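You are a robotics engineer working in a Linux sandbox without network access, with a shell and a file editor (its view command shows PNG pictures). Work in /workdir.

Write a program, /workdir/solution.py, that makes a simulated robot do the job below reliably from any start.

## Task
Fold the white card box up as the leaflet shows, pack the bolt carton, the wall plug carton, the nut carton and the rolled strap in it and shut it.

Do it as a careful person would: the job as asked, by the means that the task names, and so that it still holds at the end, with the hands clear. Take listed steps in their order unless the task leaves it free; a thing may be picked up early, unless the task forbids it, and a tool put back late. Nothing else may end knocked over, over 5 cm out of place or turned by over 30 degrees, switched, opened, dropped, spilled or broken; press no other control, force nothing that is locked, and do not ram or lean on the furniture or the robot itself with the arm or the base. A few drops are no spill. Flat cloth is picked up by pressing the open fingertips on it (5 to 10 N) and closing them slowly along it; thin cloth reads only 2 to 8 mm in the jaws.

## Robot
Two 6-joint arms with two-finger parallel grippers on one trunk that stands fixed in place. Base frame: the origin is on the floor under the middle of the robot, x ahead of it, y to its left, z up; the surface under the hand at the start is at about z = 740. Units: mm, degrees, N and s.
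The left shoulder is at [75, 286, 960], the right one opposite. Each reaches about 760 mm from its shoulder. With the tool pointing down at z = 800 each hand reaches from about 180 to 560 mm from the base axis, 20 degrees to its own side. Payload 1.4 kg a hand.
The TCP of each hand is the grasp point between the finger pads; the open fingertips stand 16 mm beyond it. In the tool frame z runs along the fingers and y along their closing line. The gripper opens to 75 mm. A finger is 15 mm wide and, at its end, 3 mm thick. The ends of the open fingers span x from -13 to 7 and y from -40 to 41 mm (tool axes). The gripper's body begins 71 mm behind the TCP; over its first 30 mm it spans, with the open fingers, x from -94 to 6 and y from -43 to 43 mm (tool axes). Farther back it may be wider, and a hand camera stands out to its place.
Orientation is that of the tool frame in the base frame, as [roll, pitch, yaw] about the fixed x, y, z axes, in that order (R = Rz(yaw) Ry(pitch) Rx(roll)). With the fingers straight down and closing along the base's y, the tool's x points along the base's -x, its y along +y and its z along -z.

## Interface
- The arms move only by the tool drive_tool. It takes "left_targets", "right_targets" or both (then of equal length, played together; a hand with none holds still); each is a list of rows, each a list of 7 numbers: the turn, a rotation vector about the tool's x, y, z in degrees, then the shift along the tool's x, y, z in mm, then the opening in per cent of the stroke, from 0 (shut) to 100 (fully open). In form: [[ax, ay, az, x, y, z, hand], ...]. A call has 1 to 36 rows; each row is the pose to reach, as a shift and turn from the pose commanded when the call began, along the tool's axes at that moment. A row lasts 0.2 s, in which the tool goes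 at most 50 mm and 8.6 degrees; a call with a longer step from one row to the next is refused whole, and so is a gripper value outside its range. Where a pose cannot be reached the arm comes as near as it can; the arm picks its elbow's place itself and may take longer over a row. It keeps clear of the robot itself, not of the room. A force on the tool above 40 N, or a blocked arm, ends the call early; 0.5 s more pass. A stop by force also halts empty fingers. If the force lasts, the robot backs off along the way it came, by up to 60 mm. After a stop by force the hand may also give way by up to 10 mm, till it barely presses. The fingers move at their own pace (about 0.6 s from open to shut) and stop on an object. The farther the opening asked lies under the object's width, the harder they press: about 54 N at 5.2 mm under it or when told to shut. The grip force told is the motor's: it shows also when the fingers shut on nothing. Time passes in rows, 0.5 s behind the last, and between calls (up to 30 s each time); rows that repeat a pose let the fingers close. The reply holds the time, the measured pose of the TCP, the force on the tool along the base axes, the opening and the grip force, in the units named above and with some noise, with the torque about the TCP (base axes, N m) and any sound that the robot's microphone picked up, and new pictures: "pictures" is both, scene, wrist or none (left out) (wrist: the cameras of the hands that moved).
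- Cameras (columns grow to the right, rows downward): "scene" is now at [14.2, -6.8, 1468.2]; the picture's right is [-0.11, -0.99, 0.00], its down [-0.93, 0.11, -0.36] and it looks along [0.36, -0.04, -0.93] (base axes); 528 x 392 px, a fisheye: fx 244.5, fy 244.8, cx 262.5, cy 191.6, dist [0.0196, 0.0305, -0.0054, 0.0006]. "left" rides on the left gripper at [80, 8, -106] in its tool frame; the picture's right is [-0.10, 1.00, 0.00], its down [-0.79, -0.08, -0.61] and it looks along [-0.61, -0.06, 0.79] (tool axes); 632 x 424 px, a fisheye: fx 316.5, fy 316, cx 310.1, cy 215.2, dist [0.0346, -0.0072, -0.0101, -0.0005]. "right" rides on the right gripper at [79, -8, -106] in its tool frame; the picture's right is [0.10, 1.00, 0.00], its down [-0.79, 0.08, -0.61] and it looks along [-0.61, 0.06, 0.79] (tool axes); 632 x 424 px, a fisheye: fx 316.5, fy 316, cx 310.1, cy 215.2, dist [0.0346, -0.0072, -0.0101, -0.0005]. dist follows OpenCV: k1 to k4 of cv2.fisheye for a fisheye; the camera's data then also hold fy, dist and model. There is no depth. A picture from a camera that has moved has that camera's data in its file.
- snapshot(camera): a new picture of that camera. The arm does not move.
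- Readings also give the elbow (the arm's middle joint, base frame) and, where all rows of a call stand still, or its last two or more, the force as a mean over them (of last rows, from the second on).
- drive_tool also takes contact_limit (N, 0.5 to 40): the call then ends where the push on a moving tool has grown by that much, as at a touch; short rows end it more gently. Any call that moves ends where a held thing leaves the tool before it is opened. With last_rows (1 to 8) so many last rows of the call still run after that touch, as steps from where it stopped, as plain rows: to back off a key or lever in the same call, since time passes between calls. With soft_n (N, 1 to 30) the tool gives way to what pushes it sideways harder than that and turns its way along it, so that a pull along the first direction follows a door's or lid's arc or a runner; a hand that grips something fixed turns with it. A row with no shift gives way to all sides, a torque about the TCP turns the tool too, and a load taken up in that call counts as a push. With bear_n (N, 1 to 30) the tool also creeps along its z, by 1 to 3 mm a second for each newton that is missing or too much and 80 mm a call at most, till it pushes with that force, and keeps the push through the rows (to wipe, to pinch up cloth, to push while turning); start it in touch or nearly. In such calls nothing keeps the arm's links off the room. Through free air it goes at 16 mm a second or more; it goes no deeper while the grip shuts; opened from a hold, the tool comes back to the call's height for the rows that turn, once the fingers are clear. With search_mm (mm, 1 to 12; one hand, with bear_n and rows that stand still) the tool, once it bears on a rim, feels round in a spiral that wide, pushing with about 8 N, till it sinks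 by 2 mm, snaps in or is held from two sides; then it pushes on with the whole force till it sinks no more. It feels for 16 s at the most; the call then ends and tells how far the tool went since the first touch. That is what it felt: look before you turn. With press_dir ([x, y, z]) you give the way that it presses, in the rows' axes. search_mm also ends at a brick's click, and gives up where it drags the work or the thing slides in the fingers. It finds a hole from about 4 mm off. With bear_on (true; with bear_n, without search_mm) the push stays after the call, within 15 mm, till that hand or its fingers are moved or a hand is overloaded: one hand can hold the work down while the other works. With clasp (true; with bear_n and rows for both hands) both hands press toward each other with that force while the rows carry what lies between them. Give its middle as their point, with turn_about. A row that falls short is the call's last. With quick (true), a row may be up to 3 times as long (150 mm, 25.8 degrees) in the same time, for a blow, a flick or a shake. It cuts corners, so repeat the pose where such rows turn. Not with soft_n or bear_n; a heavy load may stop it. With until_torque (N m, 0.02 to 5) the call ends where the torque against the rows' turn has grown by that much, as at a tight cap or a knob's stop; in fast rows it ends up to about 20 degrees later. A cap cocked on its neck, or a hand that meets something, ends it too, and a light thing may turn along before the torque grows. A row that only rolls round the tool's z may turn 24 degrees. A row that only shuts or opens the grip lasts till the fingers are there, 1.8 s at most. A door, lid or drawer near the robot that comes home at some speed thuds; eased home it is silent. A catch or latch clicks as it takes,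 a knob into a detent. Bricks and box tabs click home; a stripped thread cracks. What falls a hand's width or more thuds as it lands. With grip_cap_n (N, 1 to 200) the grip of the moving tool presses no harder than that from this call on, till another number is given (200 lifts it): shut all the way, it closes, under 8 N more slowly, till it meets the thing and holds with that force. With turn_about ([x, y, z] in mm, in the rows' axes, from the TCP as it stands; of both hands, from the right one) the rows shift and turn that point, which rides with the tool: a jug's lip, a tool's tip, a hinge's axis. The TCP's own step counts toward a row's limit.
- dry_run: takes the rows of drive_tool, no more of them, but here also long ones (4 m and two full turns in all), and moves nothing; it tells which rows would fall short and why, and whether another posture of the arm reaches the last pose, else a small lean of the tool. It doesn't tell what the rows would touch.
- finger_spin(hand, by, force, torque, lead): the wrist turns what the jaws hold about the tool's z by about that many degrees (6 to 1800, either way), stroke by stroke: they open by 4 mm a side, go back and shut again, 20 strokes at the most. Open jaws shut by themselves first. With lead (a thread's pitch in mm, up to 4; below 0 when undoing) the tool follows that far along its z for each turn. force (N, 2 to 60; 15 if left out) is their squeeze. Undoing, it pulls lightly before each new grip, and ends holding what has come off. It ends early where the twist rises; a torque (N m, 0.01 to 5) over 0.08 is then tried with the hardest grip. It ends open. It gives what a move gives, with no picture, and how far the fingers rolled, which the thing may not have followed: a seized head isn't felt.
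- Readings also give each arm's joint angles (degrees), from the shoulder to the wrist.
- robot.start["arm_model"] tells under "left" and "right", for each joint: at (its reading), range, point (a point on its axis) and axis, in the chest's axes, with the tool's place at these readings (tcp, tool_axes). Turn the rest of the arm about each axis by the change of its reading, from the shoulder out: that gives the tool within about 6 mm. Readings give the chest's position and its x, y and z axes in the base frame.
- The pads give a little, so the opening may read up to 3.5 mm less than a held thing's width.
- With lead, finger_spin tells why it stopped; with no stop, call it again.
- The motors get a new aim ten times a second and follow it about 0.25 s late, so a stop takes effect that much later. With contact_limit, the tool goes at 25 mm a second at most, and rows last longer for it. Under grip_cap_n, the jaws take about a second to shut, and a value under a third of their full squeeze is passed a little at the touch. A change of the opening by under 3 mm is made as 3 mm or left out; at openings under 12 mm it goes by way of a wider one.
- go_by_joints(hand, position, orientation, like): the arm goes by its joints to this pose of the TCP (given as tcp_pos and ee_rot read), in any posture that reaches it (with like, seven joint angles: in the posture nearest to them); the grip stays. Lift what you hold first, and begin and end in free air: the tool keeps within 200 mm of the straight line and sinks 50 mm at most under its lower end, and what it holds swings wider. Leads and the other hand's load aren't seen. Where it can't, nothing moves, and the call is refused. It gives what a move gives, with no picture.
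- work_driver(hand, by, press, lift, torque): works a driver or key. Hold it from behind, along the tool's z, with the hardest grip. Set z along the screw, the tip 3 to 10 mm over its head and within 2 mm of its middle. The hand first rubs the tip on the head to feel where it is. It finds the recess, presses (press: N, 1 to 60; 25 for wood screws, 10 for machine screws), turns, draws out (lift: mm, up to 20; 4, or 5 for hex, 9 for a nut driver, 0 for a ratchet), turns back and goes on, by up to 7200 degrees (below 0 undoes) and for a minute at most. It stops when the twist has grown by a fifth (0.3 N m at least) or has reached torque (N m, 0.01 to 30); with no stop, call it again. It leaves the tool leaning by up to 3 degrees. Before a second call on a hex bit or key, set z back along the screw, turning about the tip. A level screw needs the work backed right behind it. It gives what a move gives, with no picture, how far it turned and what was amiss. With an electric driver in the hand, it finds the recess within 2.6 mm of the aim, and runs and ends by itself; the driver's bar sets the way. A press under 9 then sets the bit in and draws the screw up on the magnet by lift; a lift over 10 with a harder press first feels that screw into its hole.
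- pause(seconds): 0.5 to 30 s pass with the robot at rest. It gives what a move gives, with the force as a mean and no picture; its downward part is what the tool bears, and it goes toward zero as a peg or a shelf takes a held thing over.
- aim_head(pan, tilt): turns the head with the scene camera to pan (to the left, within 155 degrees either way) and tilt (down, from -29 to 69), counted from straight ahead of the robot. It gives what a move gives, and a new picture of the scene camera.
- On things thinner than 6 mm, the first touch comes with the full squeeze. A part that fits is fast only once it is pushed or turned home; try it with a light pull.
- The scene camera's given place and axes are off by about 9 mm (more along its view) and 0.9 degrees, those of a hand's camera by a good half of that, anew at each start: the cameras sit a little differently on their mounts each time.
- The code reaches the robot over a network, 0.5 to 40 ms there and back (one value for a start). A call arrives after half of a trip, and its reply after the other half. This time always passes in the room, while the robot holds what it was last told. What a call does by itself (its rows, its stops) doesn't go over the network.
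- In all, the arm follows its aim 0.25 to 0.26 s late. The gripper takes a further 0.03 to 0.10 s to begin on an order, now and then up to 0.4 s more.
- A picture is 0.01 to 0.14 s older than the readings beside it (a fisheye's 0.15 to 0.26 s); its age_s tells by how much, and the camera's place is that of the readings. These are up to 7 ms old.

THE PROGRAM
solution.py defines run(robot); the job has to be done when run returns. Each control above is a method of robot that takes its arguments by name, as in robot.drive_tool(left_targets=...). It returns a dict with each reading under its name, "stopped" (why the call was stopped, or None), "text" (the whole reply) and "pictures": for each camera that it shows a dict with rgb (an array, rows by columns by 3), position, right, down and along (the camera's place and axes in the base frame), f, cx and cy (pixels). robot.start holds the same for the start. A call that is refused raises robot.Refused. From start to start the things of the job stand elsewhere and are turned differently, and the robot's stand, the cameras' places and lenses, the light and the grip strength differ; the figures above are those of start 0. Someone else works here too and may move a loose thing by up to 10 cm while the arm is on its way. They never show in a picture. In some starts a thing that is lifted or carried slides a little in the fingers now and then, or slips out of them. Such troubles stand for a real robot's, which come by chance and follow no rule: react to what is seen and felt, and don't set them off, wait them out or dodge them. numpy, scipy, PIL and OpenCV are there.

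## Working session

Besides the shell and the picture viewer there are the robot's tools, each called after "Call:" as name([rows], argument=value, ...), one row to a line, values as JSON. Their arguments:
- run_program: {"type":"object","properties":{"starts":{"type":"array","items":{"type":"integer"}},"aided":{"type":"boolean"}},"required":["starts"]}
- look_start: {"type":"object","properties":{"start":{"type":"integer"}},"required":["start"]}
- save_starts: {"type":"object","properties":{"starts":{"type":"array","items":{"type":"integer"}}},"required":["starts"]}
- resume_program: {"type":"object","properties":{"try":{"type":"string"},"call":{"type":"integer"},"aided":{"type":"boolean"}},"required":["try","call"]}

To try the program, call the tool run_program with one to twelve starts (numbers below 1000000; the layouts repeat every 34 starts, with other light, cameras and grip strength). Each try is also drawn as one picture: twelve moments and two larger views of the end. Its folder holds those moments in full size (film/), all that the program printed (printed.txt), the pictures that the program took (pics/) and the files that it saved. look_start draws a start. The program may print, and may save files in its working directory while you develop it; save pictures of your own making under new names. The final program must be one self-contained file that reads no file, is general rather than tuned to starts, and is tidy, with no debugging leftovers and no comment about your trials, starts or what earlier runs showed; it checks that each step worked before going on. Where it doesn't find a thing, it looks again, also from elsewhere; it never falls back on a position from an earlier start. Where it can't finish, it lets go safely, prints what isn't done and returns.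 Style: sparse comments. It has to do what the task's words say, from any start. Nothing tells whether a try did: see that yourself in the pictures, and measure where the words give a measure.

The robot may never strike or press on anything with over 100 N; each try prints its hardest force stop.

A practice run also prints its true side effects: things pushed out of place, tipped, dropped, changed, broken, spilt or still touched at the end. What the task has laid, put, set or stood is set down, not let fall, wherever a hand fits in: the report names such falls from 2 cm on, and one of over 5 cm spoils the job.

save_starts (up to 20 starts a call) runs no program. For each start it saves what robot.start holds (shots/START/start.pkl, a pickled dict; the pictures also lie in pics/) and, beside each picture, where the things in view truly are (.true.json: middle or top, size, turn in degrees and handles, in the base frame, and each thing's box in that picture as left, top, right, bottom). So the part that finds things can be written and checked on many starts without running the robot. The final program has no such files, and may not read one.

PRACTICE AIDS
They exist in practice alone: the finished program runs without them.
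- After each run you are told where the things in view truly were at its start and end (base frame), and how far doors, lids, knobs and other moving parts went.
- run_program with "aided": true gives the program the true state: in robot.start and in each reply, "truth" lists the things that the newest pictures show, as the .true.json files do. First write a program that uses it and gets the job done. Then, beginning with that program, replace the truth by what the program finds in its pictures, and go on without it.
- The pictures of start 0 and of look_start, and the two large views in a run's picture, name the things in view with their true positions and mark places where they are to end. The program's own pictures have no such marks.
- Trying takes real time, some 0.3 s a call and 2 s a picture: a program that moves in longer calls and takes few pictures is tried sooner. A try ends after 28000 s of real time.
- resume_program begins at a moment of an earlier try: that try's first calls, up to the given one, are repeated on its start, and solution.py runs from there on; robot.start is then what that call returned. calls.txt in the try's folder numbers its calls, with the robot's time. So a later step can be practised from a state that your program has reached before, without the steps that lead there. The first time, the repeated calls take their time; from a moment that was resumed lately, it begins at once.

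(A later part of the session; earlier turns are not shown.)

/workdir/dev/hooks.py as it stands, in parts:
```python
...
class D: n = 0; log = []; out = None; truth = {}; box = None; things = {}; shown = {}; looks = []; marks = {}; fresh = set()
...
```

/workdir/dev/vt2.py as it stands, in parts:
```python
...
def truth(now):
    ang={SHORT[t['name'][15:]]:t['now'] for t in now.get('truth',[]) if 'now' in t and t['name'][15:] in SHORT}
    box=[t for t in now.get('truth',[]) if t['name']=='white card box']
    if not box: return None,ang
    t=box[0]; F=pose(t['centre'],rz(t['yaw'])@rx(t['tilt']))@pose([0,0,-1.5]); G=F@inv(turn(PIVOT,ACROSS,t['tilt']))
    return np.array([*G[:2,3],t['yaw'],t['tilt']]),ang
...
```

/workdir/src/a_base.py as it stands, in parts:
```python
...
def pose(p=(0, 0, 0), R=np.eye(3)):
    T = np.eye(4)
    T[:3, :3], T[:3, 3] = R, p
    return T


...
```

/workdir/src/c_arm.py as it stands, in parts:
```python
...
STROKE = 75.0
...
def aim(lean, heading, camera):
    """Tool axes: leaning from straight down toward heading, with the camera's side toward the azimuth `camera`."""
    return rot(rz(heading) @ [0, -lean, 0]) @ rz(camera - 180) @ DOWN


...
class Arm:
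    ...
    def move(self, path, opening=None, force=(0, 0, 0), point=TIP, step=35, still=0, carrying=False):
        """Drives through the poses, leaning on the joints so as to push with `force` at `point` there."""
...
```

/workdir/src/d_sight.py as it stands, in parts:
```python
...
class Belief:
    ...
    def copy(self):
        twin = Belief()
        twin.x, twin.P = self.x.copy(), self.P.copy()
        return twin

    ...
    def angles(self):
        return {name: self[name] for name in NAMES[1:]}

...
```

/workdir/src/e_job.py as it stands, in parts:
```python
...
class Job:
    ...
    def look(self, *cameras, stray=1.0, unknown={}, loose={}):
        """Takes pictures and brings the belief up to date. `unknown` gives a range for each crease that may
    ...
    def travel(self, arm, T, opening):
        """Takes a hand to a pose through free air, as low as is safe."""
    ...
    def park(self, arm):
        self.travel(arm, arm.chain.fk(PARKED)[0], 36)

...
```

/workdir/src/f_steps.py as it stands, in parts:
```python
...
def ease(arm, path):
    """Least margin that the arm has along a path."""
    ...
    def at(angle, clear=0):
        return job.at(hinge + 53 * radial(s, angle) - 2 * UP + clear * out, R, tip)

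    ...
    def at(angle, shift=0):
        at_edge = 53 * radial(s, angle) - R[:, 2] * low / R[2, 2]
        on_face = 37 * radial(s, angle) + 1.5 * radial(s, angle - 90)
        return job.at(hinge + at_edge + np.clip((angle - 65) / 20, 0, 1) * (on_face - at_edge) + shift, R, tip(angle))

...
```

View /workdir/pics/m.png

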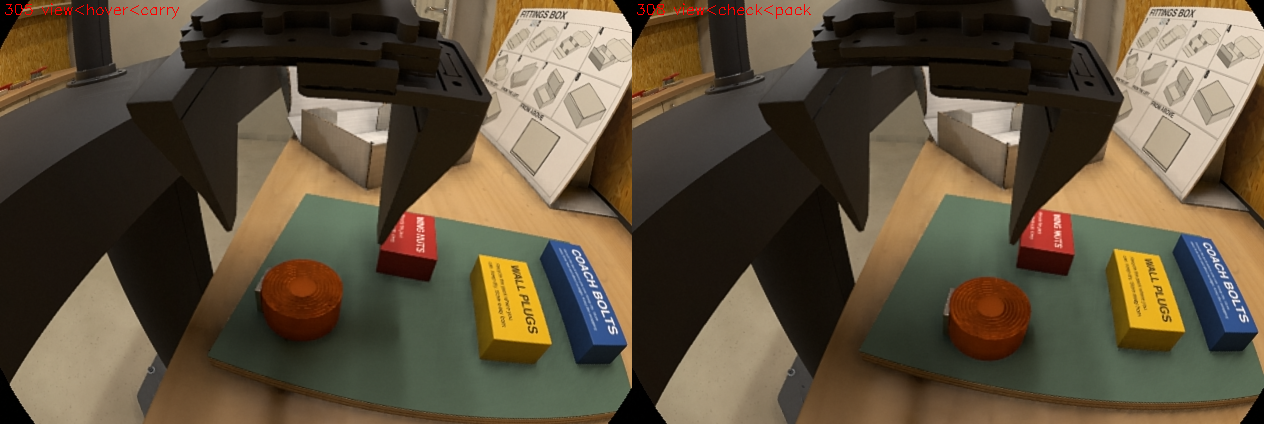

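```bash
cd /workdir; python3 dev/pv.py 078_start58 367 368 373 374; sed -n 1,400p src/d_sight.py | sed -n 150,398p
```

```text
        ok = clear & (sure | ~crease) & (size > 0.8) & (sample(self.hidden, uv, 1) < 0.5)
        return [x[ok] for x in (i, p, uv, t, normal, sure)]

    def contrast(self, uv, t, normal, sure, reach):
        """Offsets along the normals and the step in brightness at each; NaN where it is hidden."""
        s = np.arange(-reach - 1, reach + 1.01, 0.5)
        q = uv[:, None, None] + s[:, None, None] * normal[:, None, None] + np.linspace(-1, 1, 7)[:, None] * t[:, None, None]
        level, warmth = (sample(image, q, 1).mean(2) for image in (self.grey, self.warmth))
        step = (level[:, :-4] - level[:, 4:]) / np.maximum(level[:, :-4], level[:, 4:])
        step = np.where(sure[:, None], np.maximum(step + 0.6 * (warmth[:, 4:] - warmth[:, :-4]), -0.35 * step), np.abs(step))
        hidden = sample(self.hidden, q[:, :, ::3], 1).max(2) > 0.1
        return s[2:-2], np.where(hidden[:, :-4] | hidden[:, 4:], np.nan, step)

    def support(self, t, sure, step):
        """What each step in brightness tells for an edge there, or against it."""
        worth = np.minimum(np.linalg.norm(t, axis=1) / 5, 1) * np.where(sure, 1, 0.4)
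        return np.nan_to_num(np.clip(step / np.where(sure, 0.28, 0.18)[:, None], 0, 1) - NEUTRAL) * worth[:, None]

    def whitest(self):
        """Hue of the palest things in view."""
        blue, usable = self.rgb[..., 2], (self.hidden == 0) & (self.rgb.max(2) < 250)
        return np.median(self.hue[usable & (blue >= np.percentile(blue[usable], 95))], 0)

    def likeness(self, name):
        """1 where the picture has that thing's colour, -1 where it has another, 0 where it is hidden."""
        gaps = {k: np.linalg.norm(self.hue - self.white - np.float32(c), axis=2) for k, c in COLOURS.items()}
        own = gaps.pop(name)
        like = np.clip((np.min(list(gaps.values()), 0) - own) / 0.12, -1, 1)
        like[self.rgb.max(2) < (0.4 if name == 'card' else 0.12) * np.percentile(self.rgb.max(2), 95)] = -1
        if name in ITEMS:
            like = cv2.morphologyEx(like, cv2.MORPH_CLOSE, np.ones((7, 7) if self.arm else (3, 3)))
        return (like * (1 - self.hidden)).astype(np.float32)

    def match(self, like, shape, at, reach, cell, yaws, rim):
        """Best place for a shape (sets of points, each a convex piece) on the level plane through `at`:
        gives its score, from -1 to 1, and its pose."""
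        eye = self.T[:3, 3]
        z = at[2] + min(ITEM_HEIGHT, np.median(np.vstack(shape)[:, 2]))

        def shadow(p):
            return (eye + (p - eye) * (z - eye[2]) / np.minimum(p[:, 2:] - eye[2], -20) - at)[:, :2] / cell
        shadows = [[shadow(apply(pose(at, rz(yaw)), piece)) for piece in shape] for yaw in yaws]
        m, n = int(max(np.abs(np.vstack(s)).max() for s in shadows) + rim / cell) + 2, int(reach / cell)
        x, y = np.meshgrid(*[np.arange(-m - n, m + n + 1) * cell] * 2)
        flat = sample(like, self.project(np.stack([at[0] + x, at[1] + y, z + 0 * x], -1)), 0)
        best = -1, None
        for yaw, pieces in zip(yaws, shadows):
            inside = np.zeros((2 * m + 1,) * 2, np.float32)
            for piece in pieces:
                cv2.fillConvexPoly(inside, cv2.convexHull(np.int32((piece + m) * 16)), 1, shift=4)
            around = cv2.dilate(inside, cv2.getStructuringElement(cv2.MORPH_ELLIPSE, (2 * int(rim / cell) + 1,) * 2)) - inside
            scores = cv2.matchTemplate(flat, (inside / inside.sum() - around / around.sum()) / 2, cv2.TM_CCORR)
            _, score, _, (i, j) = cv2.minMaxLoc(scores)
            if score > best[0]:
                best = score, pose(at + [(i - n) * cell, (j - n) * cell, 0], rz(yaw))
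        return best

    def find(self, name, shape, at, reach, cell, yaws, rim):
        """A coarse match, then a fine one."""
        like = self.likeness(name)
        _, T = self.match(like, shape, np.asarray(at, float), reach, cell, yaws, rim)
        near = yaw_of(T) + np.linspace(-1, 1, 9) * (yaws[1] - yaws[0]) if len(yaws) > 1 else yaws
        return self.match(like, shape, T[:3, 3], 8 * cell, cell / 2.5, near, rim)

    def fingertip(self, guess):
        """Pixel of the dark fingertip's end near the guess, or None."""
        u, v = np.int32(guess) - [24, 26]
        window = cv2.resize(self.rgb[v:v + 56, u:u + 48].max(2).astype(np.float32), None, fx=4, fy=4,
                            interpolation=cv2.INTER_CUBIC)
        dark, light = np.percentile(window, [5, 60])
        _, labels, stats, _ = cv2.connectedComponentsWithStats((window < (dark + light) / 2).astype(np.uint8))
        if light < 2.5 * dark or len(stats) < 2:
            return None
        k = 1 + stats[1:, 4].argmax()
        top = stats[k, 1]
        columns = np.flatnonzero(labels[min(top + 12, 223)] == k)
        if top > 4 and 27 <= len(columns) <= 40:
            return np.array([u + columns.mean() / 4 - 0.375, v + top / 4 - 0.5])


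SLACK = np.array([0.1, 0.13, 0.16, 0.4, 0.4, 0.4])
PIVOT = np.array([0, -78.0, 0])


class Belief:
    """Where the box is, how it is folded, and how far off the arms' readings and the cameras' mounts are."""

    def __init__(self):
        spreads = {'box': [1, 1, 1], 'tilt': [0.05], 'bench': [3], 'scene mount': [5, 5, 7, 0.7, 0.7, 0.7]}
        for h in HANDS:
            spreads.update({h + ' zero': [1, 1, 1, 1.8, 1.8, 2.5], h + ' slack': SLACK,
                            h + ' mount': [3, 3, 4, 0.4, 0.4, 0.4]})
        spreads.update({name: [0.3] for name in NAMES[1:]})
        ends = np.cumsum([len(s) for s in spreads.values()])
        self.index = {k: np.arange(e - len(s), e) for (k, s), e in zip(spreads.items(), ends)}
        self.x = np.zeros(ends[-1])
        self.P = np.diag(np.concatenate(list(spreads.values())) ** 2.0)
        self['bench'] = 740

    def __getitem__(self, key):
        x = self.x[self.index[key]]
        return x if len(x) > 1 else x[0]

    def __setitem__(self, key, value):
        self.x[self.index[key]] = value

    def copy(self):
        twin = Belief()
        twin.x, twin.P = self.x.copy(), self.P.copy()
        return twin

    def reset(self, key, value, spread):
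        i = self.index[key]
        self.x[i], self.P[i], self.P[:, i] = value, 0, 0
        self.P[i, i] = np.square(spread)

    def loosen(self, key, spread, keep=1.0):
        i = self.index[key]
        self.x[i] *= keep
        self.P[i] *= keep
        self.P[:, i] *= keep
        self.P[i, i] += np.square(spread)

    @property
    def footing(self):
        x, y, yaw = self['box']
        return pose([x, y, self['bench']], rz(yaw))

    @property
    def frame(self):
        return self.footing @ turn(PIVOT, ACROSS, self['tilt'])

    @property
    def angles(self):
        return {name: self[name] for name in NAMES[1:]}

    def aim_view(self, view):
        """Puts the view's camera where it is believed to be. Gives the motions that its unknowns stand for."""
        T, moves, h = view.read, [], view.name
        if view.arm:
            tool, pts, axes = view.arm.chain.fk(view.bare + self[h + ' zero'] + self[h + ' slack'])
            T = tool @ view.on_tool
            moves = [(i, p, a) for k in (' zero', ' slack') for i, p, a in zip(self.index[h + k], pts, axes)]
        view.T = T = T @ pose(self[h + ' mount'][:3], rot(self[h + ' mount'][3:]))
        return moves + list(zip(self.index[h + ' mount'], [None] * 3 + [T[:3, 3]] * 3, [*T[:3, :3].T] * 2))

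    def slopes(self, view, moves, p, normal, i=None):
        """How far each point moves along its normal in the picture with each unknown."""
        uv = view.project(p)
        g = np.stack([((view.project(p + 0.1 * e) - uv) * normal).sum(1) * 10 for e in np.eye(3)], 1)

        def slope(at, axis):
            return g @ axis if at is None else np.radians((np.cross(axis, p - at) * g).sum(1))
        J = np.zeros((len(p), len(self.x)))
        for k, at, axis in moves:
            J[:, k] = -slope(at, axis)
        if i is not None:
            F = self.footing
            J[:, self.index['box']] = np.c_[g[:, :2], slope(F[:3, 3], UP)]
            J[:, self.index['tilt'][0]] = slope(apply(F, PIVOT), F[:3, 0])
            J[:, self.index['bench']] = g[:, 2:]
            for name, T in list(unfold(self.frame, self.angles).items())[1:]:
                _, at, axis, _ = PANELS[name]
                J[:, self.index[name][0]] = EDGE_ON[name][i] * slope(apply(T, at), T[:3, :3] @ axis)
        return J

    def fit_fingers(self, view):
        """Learns where a hand's camera sits from the tips of its open fingers."""
        for side in (-1, 1):
            moves = self.aim_view(view)[-6:]
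            mount = self[view.name + ' mount']
            p = apply(view.T @ inv(view.on_tool @ pose(mount[:3], rot(mount[3:]))), [[6.5, side * 40, 16]] * 2)
            guess = view.project(p[0])
            seen = view.fingertip(guess)
            if seen is not None:
                J = self.slopes(view, moves, p, np.eye(2))
                weight = np.linalg.inv(J @ self.P @ J.T + 0.8 * np.eye(2))
                if (seen - guess) @ weight @ (seen - guess) < 16:
                    gain = self.P @ J.T @ weight
                    self.x, self.P = self.x + gain @ (seen - guess), self.P - gain @ J @ self.P

    def measure(self, views, reach):
        """For all pieces of edge in view: slopes, offsets, steps in brightness, support and distance."""
        parts = []
        for view in views:
            moves = self.aim_view(view)
            i, p, uv, t, normal, sure = view.edges(self.frame, self.angles)
            s, step = view.contrast(uv, t, normal, sure, reach)
            parts.append((self.slopes(view, moves, p, normal, i), np.nan_to_num(step), view.support(t, sure, step),
                          np.linalg.norm(p - view.T[:3, 3], axis=1)))
        return s, *(np.concatenate(x) for x in zip(*parts))

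    def fit(self, views):
        """Fits the model's edges to the pictures: a random search first, then least squares.
        Gives the support found and the share of the edges that showed."""
        x0, weight, random = self.x.copy(), np.linalg.inv(self.P), np.random.default_rng(0)
        P, reach = self.P, np.inf
        while reach > 9:
            J = self.measure(views, 1)[1]
            if len(J) < 6:
                self.x = x0
                return 0.0, 0.0
            reach = int(np.clip(3 * np.percentile(np.sqrt(((J @ P) * J).sum(1)), 85), 4, min(90, reach / 2)))
            s, J, _, support, _ = self.measure(views, reach)
            best, widths = np.zeros((1, len(x0))), np.maximum(reach / np.array([4, 8, 14]), 1.2)
            for width in widths:
                d = np.arange(-int(3 * width), int(3 * width) + 1)[None] / 2
                table = grey_dilation(support, structure=-0.35 * (d / width) ** 2)
                table[:, [0, -1]] = 0
                draws = random.normal(size=(2400, len(x0))) @ np.linalg.cholesky(P).T
                dx = np.vstack([best, np.resize(best, draws.shape) + draws * random.uniform(0.3, 1.3, (2400, 1))])
                k = np.clip((dx @ J.T - s[0]) * 2 + 0.5, 0, len(s) - 1).astype(int)
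                off = self.x - x0 + dx
                score = table[np.arange(len(J)), k].sum(1) - 0.5 * ((off @ weight) * off).sum(1) * 0.35
                best, P = dx[np.argsort(-score)[:12]], self.narrowed(weight, J, width)
            self.x, P = self.x + best[0], self.narrowed(weight, J, 1.5 * widths[-1])
        for reach in (5, 3, 2.5):
            s, J, step, support, far = self.measure(views, np.ceil(reach))
            peak = (step >= np.roll(step, 1, 1)) & (step >= np.roll(step, -1, 1)) & (step > FAINT)
            peak[:, [0, -1]] = False
            k = (peak * np.sqrt(np.clip(step, 0, 0.5)) * np.maximum(0, 1 - 0.6 * (s / reach) ** 2)).argmax(1)
            n = np.flatnonzero(k > 0)
            a, b, c = (step[n, k[n] + d] for d in (-1, 0, 1))
            J, miss = J[n], s[k[n]] + 0.25 * (a - c) / (a - 2 * b + c - 1e-9)
            noise = np.hypot(reach / 4, 200 / far[n]) * np.clip(0.15 / b, 1, 2)
            dx = np.zeros(len(x0))
            for soft in (9, 3, 1.5, 1):
                w = 1 / (noise ** 2 + (miss - J @ dx) ** 2 / soft)
                P = np.linalg.inv(weight + (J.T * w) @ J)
                dx = P @ (J.T @ (w * miss) - weight @ (self.x - x0))
            self.x = self.x + dx
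        self.P = (P + P.T) / 2
        total, share = self.judge(views)
        return total - 0.17 * (self.x - x0) @ weight @ (self.x - x0), share

    @staticmethod
    def narrowed(weight, J, width):
        P = np.linalg.inv(weight + J.T @ J * 4 / (len(J) * width ** 2))
        return (P + P.T) / 2

    def judge(self, views):
        total, most = 0.0, 1e-9
        for view in views:
            self.aim_view(view)
            _, _, uv, t, normal, sure = view.edges(self.frame, self.angles)
            step = view.contrast(uv, t, normal, sure, 1.5)[1]
            total += view.support(t, sure, step).max(1).sum()
            most += view.support(t, sure, step * 0 + 1).max(1).sum()
        return total, total / most
```

View /workdir/pics/m.png

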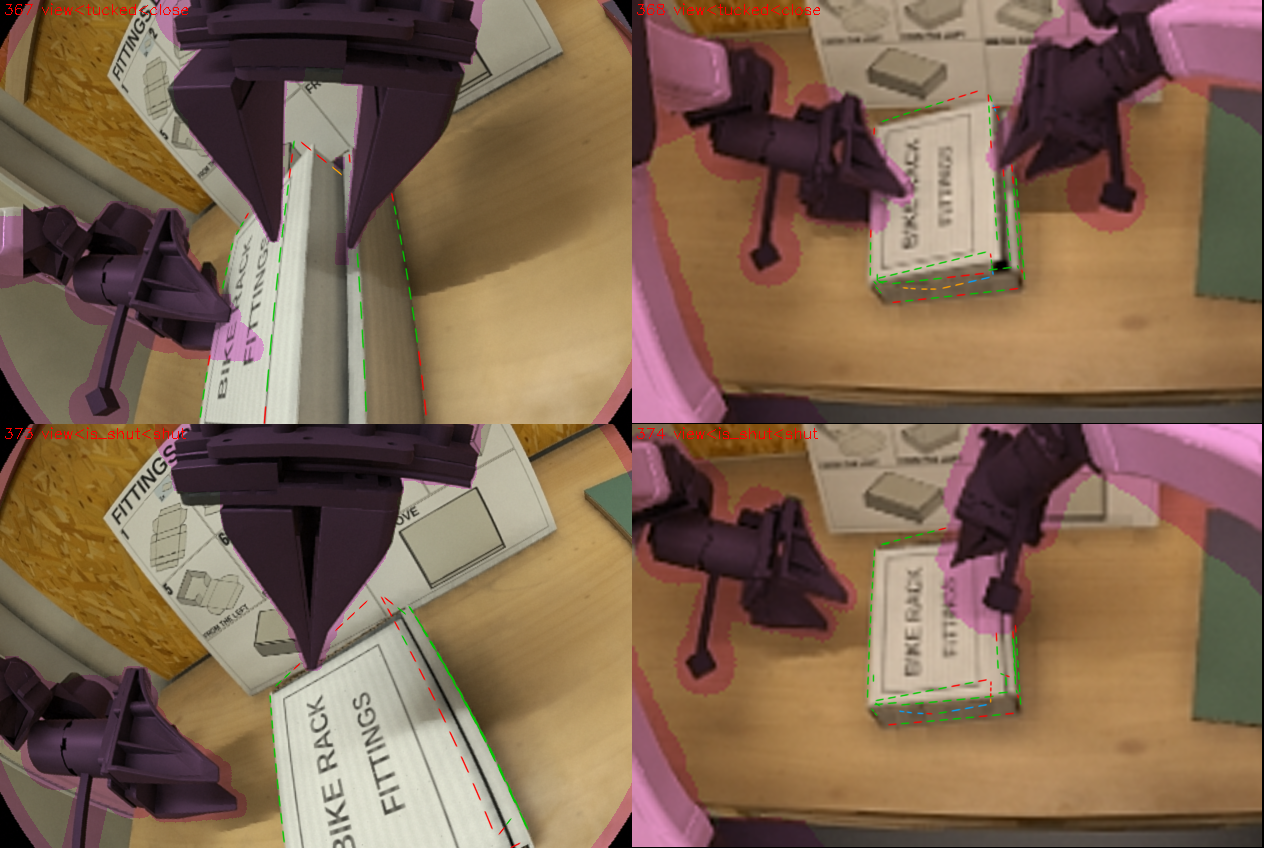

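```bash
cd /workdir; cat dev/exp.sh; cat > /tmp/x.py <<'EOF'
def exp(job):
    left, right = job.arms
    if left.busy:
        left.move([left.goal, left.goal @ pose([0, 0, -60])], point=left.point)
    job.park(right)
    keep = job.belief.copy()
    for p, a in (([30, 60, 110], (15, -90, 90)), ([0, 90, 100], (25, -90, 120)), ([0, 70, 120], (10, -90, 130))):
        T = job.at(p, aim(*a))
        print(p, a, ease(left, [T]))
        if ease(left, [T]) > 0:
            job.travel(left, T, STROKE)
            job.look('left', stray=2, unknown=[{'back': (89, 89), 'lid': (77, 92), 'flap': (87, 87)},
                                               {'back': (32, 60), 'lid': (24, 50), 'flap': (20, 65)}])
            print(job.angles['back'], job.angles['lid'], D.truth.get('back'), D.truth.get('lid'))
EOF
sh dev/exp.sh 078_start58 374 /tmp/x.py
```

```text
#!/bin/sh
# exp.sh run call file : runs file's exp(job) from the state after the look that ended at that call
cd /workdir; r=$(basename $(ls -d runs/$1* | head -1)); cat src/?_*.py dev/hooks.py $3 > solution.py
cat >> solution.py <<F

def run(robot):
    D.out = open('notes.txt', 'w'); D.log, D.looks, D.shown, D.marks = [], [], {}, {}
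    L, K = pickle.load(open('/workdir/runs/$r/log.pkl', 'rb')); D.n = $2
    job = thaw(next(k for k in K if k['n'] == $2)['after'], robot)
    try: exp(job)
    except Exception as e: note('FAILED', traceback.format_exc()); print('FAILED', repr(e))
    save()
F
python3 -c "import solution"; echo resume $r $2
resume 078_start58 374
```

Call:
resume_program(try="078_start58", call=374, aided=true)

```text
start 58: the program ran to its end; ended at 831 s after 8 calls; force stops 0; side effects: none; picture: runs/079_start58/film.png
truly, at the start (base frame, mm): white card box middle [392.0, 106.0, 741.0], turned 4.0 degrees; bolt carton middle [538.0, -228.0, 763.0], turned -98.0 degrees; white card box inside top [392.0, 108.0, 743.0], turned 4.0 degrees; wall plug carton middle [463.0, -238.0, 763.0], turned -98.0 degrees; nut carton middle [398.0, -179.0, 763.0], turned -98.0 degrees; rolled strap middle [327.0, -245.0, 763.0], turned -98.0 degrees; wax tin lid middle [320.0, -560.0, 746.0], turned -90.0 degrees; wax pad middle [280.0, -488.0, 750.0], turned -90.0 degrees; white card box left front ear middle [271.0, -5.0, 741.0], turned to -0.0 degrees (shut 90.0, open 0.0); white card box left side middle [264.0, 97.0, 741.0], turned to 0.0 degrees (shut 90.0, open 0.0); wax tin middle [320.0, -415.0, 761.0], turned -90.0 degrees; white card box front wall middle [398.0, 3.0, 741.0], turned to -0.0 degrees (shut 90.0, open 0.0); white card box wall top middle [400.0, -27.0, 741.0], turned to -0.0 degrees (shut 90.0, open 0.0); white card box inner wall middle [402.0, -56.0, 741.0], turned to -0.0 degrees (shut 90.0, open 0.0); white card box left back ear middle [257.0, 200.0, 741.0], turned to 0.0 degrees (shut 90.0, open 0.0); duster middle [520.0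, -496.0, 762.0], its own corners [[596.0, -574.0, 741.0], [627.0, -462.0, 743.0], [473.0, -438.0, 741.0], [448.0, -629.0, 741.0]], 28% lying open
truly, at the end (base frame, mm): white card box back wall middle [401.0, 247.0, 768.0], turned to 89.4 degrees (shut 90.0, open 0.0); white card box lid middle [409.0, 176.0, 792.0], turned to 92.7 degrees (shut 90.0, open 0.0); white card box left lid wing middle [312.0, 163.0, 772.0], turned to 88.0 degrees (shut 90.0, open 0.0); white card box left side middle [309.0, 160.0, 768.0], turned to 89.6 degrees (shut 90.0, open 0.0); white card box right side middle [511.0, 181.0, 768.0], turned to 89.5 degrees (shut 90.0, open 0.0); white card box wall top middle [417.0, 97.0, 795.0], turned to 85.1 degrees (shut 90.0, open 0.0); white card box inner wall middle [417.0, 101.0, 769.0], turned to 94.1 degrees (shut 90.0, open 0.0); wax pad middle [280.0, -488.0, 750.0], turned -90.0 degrees; white card box front wall middle [418.0, 94.0, 768.0], turned to 89.5 degrees (shut 90.0, open 0.0); wax tin lid middle [320.0, -560.0, 746.0], turned -90.0 degrees; wax tin middle [320.0, -415.0, 761.0], turned -90.0 degrees; fittings box leaflet middle [635.0, 135.0, 883.0], turned -90.0 degrees; duster middle [520.0, -496.0, 762.0], its own corners [[596.0, -574.0, 741.0], [627.0, -462.0, 743.0], [473.0, -438.0, 741.0], [448.0, -629.0, 741.0]], 28% lying open; fittings board middle [434.0, -214.0, 746.0], turned -98.0 degrees
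truly, parts that move: white card box left front ear turns from 90 (shut) to 0 (open) degrees: -0 at the start, -10 to 151.6 on the way, 89.6 at the end; white card box left side turns from 90 (shut) to 0 (open) degrees: 0 at the start, 0 to 139.5 on the way, 89.6 at the end; white card box front wall turns from 90 (shut) to 0 (open) degrees: -0 at the start, -4.9 to 90.5 on the way, 89.5 at the end; white card box wall top turns from 90 (shut) to 0 (open) degrees: -0 at the start, -0.1 to 97.2 on the way, 85.1 at the end; white card box inner wall turns from 90 (shut) to 0 (open) degrees: -0 at the start, -0 to 109.5 on the way, 94.1 at the end; white card box left back ear turns from 90 (shut) to 0 (open) degrees: 0 at the start, -10 to 152.7 on the way, 91.4 at the end; white card box lid flap turns from 90 (shut) to 0 (open) degrees: 0 at the start, -12.4 to 107.2 on the way, 87.4 at the end; white card box left lid wing turns from 90 (shut) to 0 (open) degrees: 0 at the start, 0 to 144.8 on the way, 88 at the end
[30, 60, 110] (15, -90, 90) 35.40071413192321
87.36310514761412 93.85959245704211 89.4 92.7
[0, 90, 100] (25, -90, 120) 39.26440984816353
107.53180855562127 76.20530500839061 89.4 92.7
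[0, 70, 120] (10, -90, 130) 32.705136196935186
88.23686055315677 92.67093222822805 89.4 92.7
```

```bash
cd /workdir; cat runs/079_start58/notes.txt | cut -c1-200; python3 dev/pv.py 079_start58 378 380 382
```

```text
[377] exp l q 31 0.85 [413 168   6   0] err [ 3.1 -1.8  0.2  0. ] wall=89(90) top=88(85) inner=92(94) back=87(89) lid=94(93) flap=87(87) ns=89 nfe=87 nbe=89 nw=83 fs=90(90) ffe=88(90) fbe=88(91) fw=85
[380] exp ls q 48 0.52 [410 172   6   0] err [-0.2  1.5 -0.2  0. ] back=108(89)* lid=76(93)* nw=83(88)
[382] exp l q 30 0.77 [410 169   6   0] err [-0.1 -0.9 -0.   0. ] back=88(89) lid=93(93) nw=83(88)
```

View /workdir/pics/m.png

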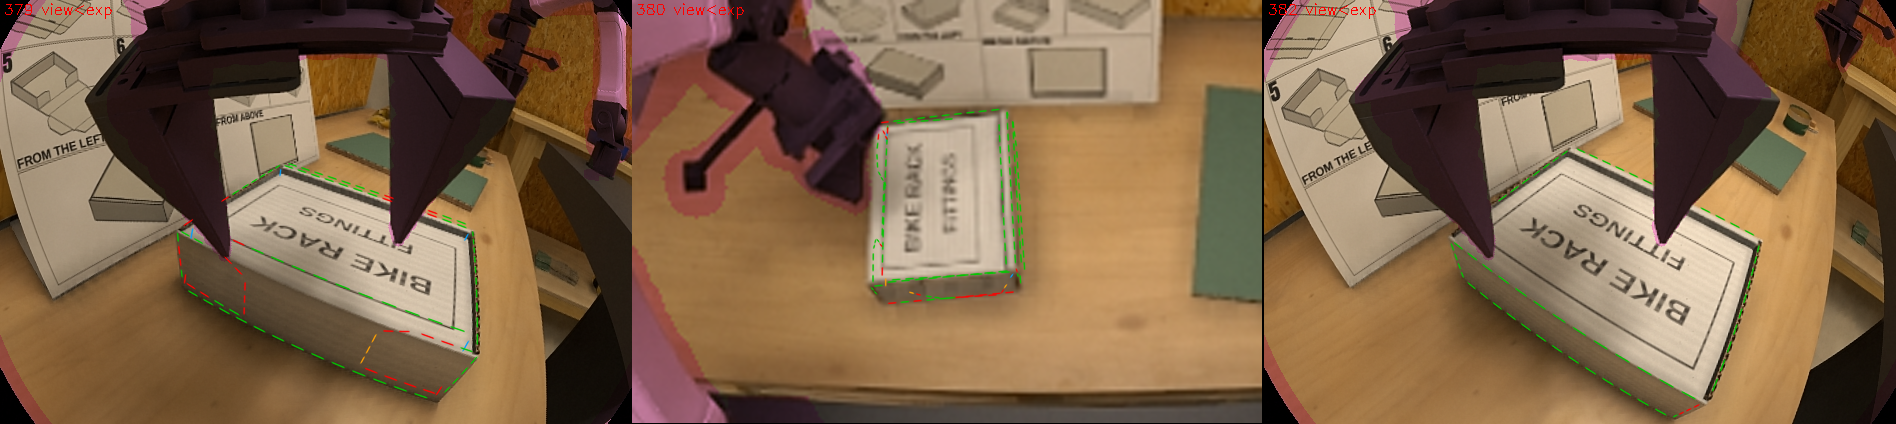

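```bash
cd /workdir; cat dev/lg.py | head -30; for s in 55 58 64 37 43 60 46 54; do python3 dev/lg.py 078_start$s 60 200 r | grep " hold<" | sed 's/.*hold<//; s/gap.*//' | tr '\n' '|'; echo; done | cut -c1-400
```

```text
"""lg.py run from to : per-call listing"""
import sys,glob,pickle,numpy as np
sys.path.insert(0,'/workdir')
exec(open('/workdir/src/a_base.py').read())
np.set_printoptions(suppress=True,linewidth=200,precision=0)
d=sorted(glob.glob(f'/workdir/runs/{sys.argv[1]}*'))[0]; L,K=pickle.load(open(d+'/log.pkl','rb'))
S={'left side':'ns','right side':'fs','left front ear':'nfe','right front ear':'ffe','left back ear':'nbe','right back ear':'fbe','front wall':'wall','wall top':'top','inner wall':'inner','back wall':'back','lid':'lid','lid flap':'flap','left lid wing':'nw','right lid wing':'fw'}
keys=sys.argv[5].split(',') if len(sys.argv)>5 else S.values()
hs=[h for h in HANDS if h[0] in (sys.argv[4] if len(sys.argv)>4 else 'lr')]
f=lambda v:' '.join('%.0f'%x for x in v)
for l in L:
    if not int(sys.argv[2])<=l['n']<=int(sys.argv[3]): continue
    r=l['now']; out=[l['n'],l['name'][:5],l['at'][:26]]
    if 'left_tcp_pos' in r:
        F=inv(l['frame'])
        for h in hs: out.append(f"{h[0]}: at[{f(apply(F@l['tool'][h],[0,0,16]))}] err[{f(F[:3,:3]@(l['tool'][h][:3,3]-l['want'][h][:3,3]))}] F[{f(F[:3,:3]@r[h+'_wrist_force'])}] gap {r[h+'_opening']:.1f}")
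    if r.get('pictures'): out+=list(r['pictures'])+[f"{S[t['name'][15:]]}={t['now']:.0f}" for t in r.get('truth',[]) if 'now' in t and S.get(t['name'][15:]) in keys]
    if r.get('heard'): out.append(r['heard'])
    if r.get('stopped'): out.append(r['stopped'][:50])
    print(*out)
fold_sides r: at[2 -44 10] err[-2 6 6] F[4 -14 34] |fold_sides r: at[-5 -52 10] err[1 4 6] F[-2 -9 26] |drag<drag_blank r: at[-132 -772 164] err[-2 -0 1] F[2 -2 -0] |fold_sides r: at[8 22 30] err[4 20 26] F[-1 -2 6] |fold_sides r: at[4 7 5] err[0 6 2] F[-9 -5 26] |fold_sides r: at[-5 -53 11] err[1 3 7] F[-1 -7 23] |fold_ears r: at[8 -172 5] err[-2 2 1] F[-3 -8 28] |pin_floor<start r: at[-19 -200 7
drag<drag_blank r: at[-134 -748 166] err[-3 1 1] F[0 1 -0] |fold_sides r: at[1 -43 10] err[-3 6 6] F[7 -9 30] |fold_sides r: at[-6 -50 10] err[-1 6 6] F[-2 -9 27] |drag<drag_blank r: at[-122 -763 166] err[-3 2 -0] F[1 -1 0] |fold_sides r: at[4 12 11] err[-0 11 7] F[-9 -3 26] |fold_sides r: at[-6 -50 13] err[-1 6 9] F[-0 -7 25] |fold_ears r: at[8 -170 6] err[-2 3 2] F[-2 -7 27] |pin_floor<start r: 
drag<drag_blank r: at[-111 -747 163] err[-2 3 -2] F[-0 1 -1] |fold_sides r: at[3 -43 11] err[-1 6 7] F[6 -7 29] |fold_sides r: at[-4 -49 12] err[1 8 8] F[-1 -7 25] |drag<drag_blank r: at[-111 -762 163] err[-2 3 -2] F[1 -1 1] |fold_sides r: at[8 13 12] err[4 12 8] F[-9 -3 26] |fold_sides r: at[-5 -51 11] err[-0 5 7] F[-1 -9 26] |fold_ears r: at[9 -171 9] err[-1 3 5] F[1 -3 22] |pin_floor<start r: a
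fold_sides r: at[1 -45 7] err[-3 4 4] F[4 -10 29] |fold_sides r: at[-6 -52 9] err[-1 4 5] F[-0 -4 23] |fold_sides r: at[3 9 7] err[-1 8 3] F[-9 -6 27] |fold_sides r: at[-6 -52 10] err[-0 5 7] F[-2 -10 25] |fold_ears r: at[9 -169 7] err[-1 4 3] F[-2 -6 26] |pin_floor<start r: at[-19 -201 73] err[-0 -1 3] F[1 0 -0] |pin_floor<roll r: at[-15 -209 37] err[-1 -1 -0] F[2 0 -2] |
fold_sides r: at[2 -45 10] err[-2 5 6] F[3 -11 30] |fold_sides r: at[-4 -50 9] err[1 6 5] F[-3 -11 27] |fold_sides r: at[6 13 9] err[2 12 5] F[-10 -8 29] |fold_sides r: at[-6 -52 11] err[-1 4 7] F[-2 -10 25] |fold_ears r: at[4 -171 4] err[-6 3 1] F[-2 -8 28] |pin_floor<start r: at[-20 -203 69] err[-0 -1 -1] F[-2 -2 -0] |pin_floor<roll r: at[-15 -209 34] err[-0 0 -2] F[2 1 -1] |
fold_sides r: at[2 -44 9] err[-3 5 5] F[6 -7 29] |fold_sides r: at[-4 -49 10] err[1 8 6] F[-1 -7 26] |fold_sides r: at[7 10 9] err[2 9 5] F[-9 -3 26] |fold_sides r: at[7 11 11] err[3 10 6] F[-8 -4 25] |fold_sides r: at[-6 -52 10] err[-1 4 7] F[-1 -8 25] |fold_ears r: at[5 -170 4] err[-5 3 1] F[-2 -9 29] |pin_floor<start r: at[-17 -199 70] err[0 -1 -0] F[-0 -1 1] |pin_floor<roll r: at[-16 -209 35] 
fold_sides r: at[1 -43 10] err[-4 6 6] F[5 -5 29] |fold_sides r: at[-5 -51 11] err[-0 5 7] F[-0 -6 26] |fold_sides r: at[4 10 10] err[1 9 6] F[-9 -3 24] |fold_sides r: at[-6 -53 10] err[-1 4 6] F[-0 -6 25] |fold_ears r: at[9 -168 7] err[-0 5 4] F[-1 -7 27] |pin_floor<start r: at[-17 -198 76] err[2 2 6] F[-2 -2 -0] |pin_floor<roll r: at[-14 -208 37] err[-1 -0 -1] F[1 1 -1] |
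fold_sides r: at[2 -44 9] err[-3 5 6] F[7 -6 28] |fold_sides r: at[-5 -52 10] err[-0 5 6] F[-1 -7 25] |fold_sides r: at[4 9 7] err[-0 8 3] F[-10 -5 29] |fold_sides r: at[-7 -52 10] err[-2 4 6] F[-1 -7 25] |fold_ears r: at[6 -170 6] err[-3 3 2] F[-2 -8 26] |pin_floor<start r: at[-18 -200 72] err[1 0 2] F[-0 1 -1] |pin_floor<roll r: at[-17 -209 37] err[-2 -1 0] F[1 1 -1] |
```

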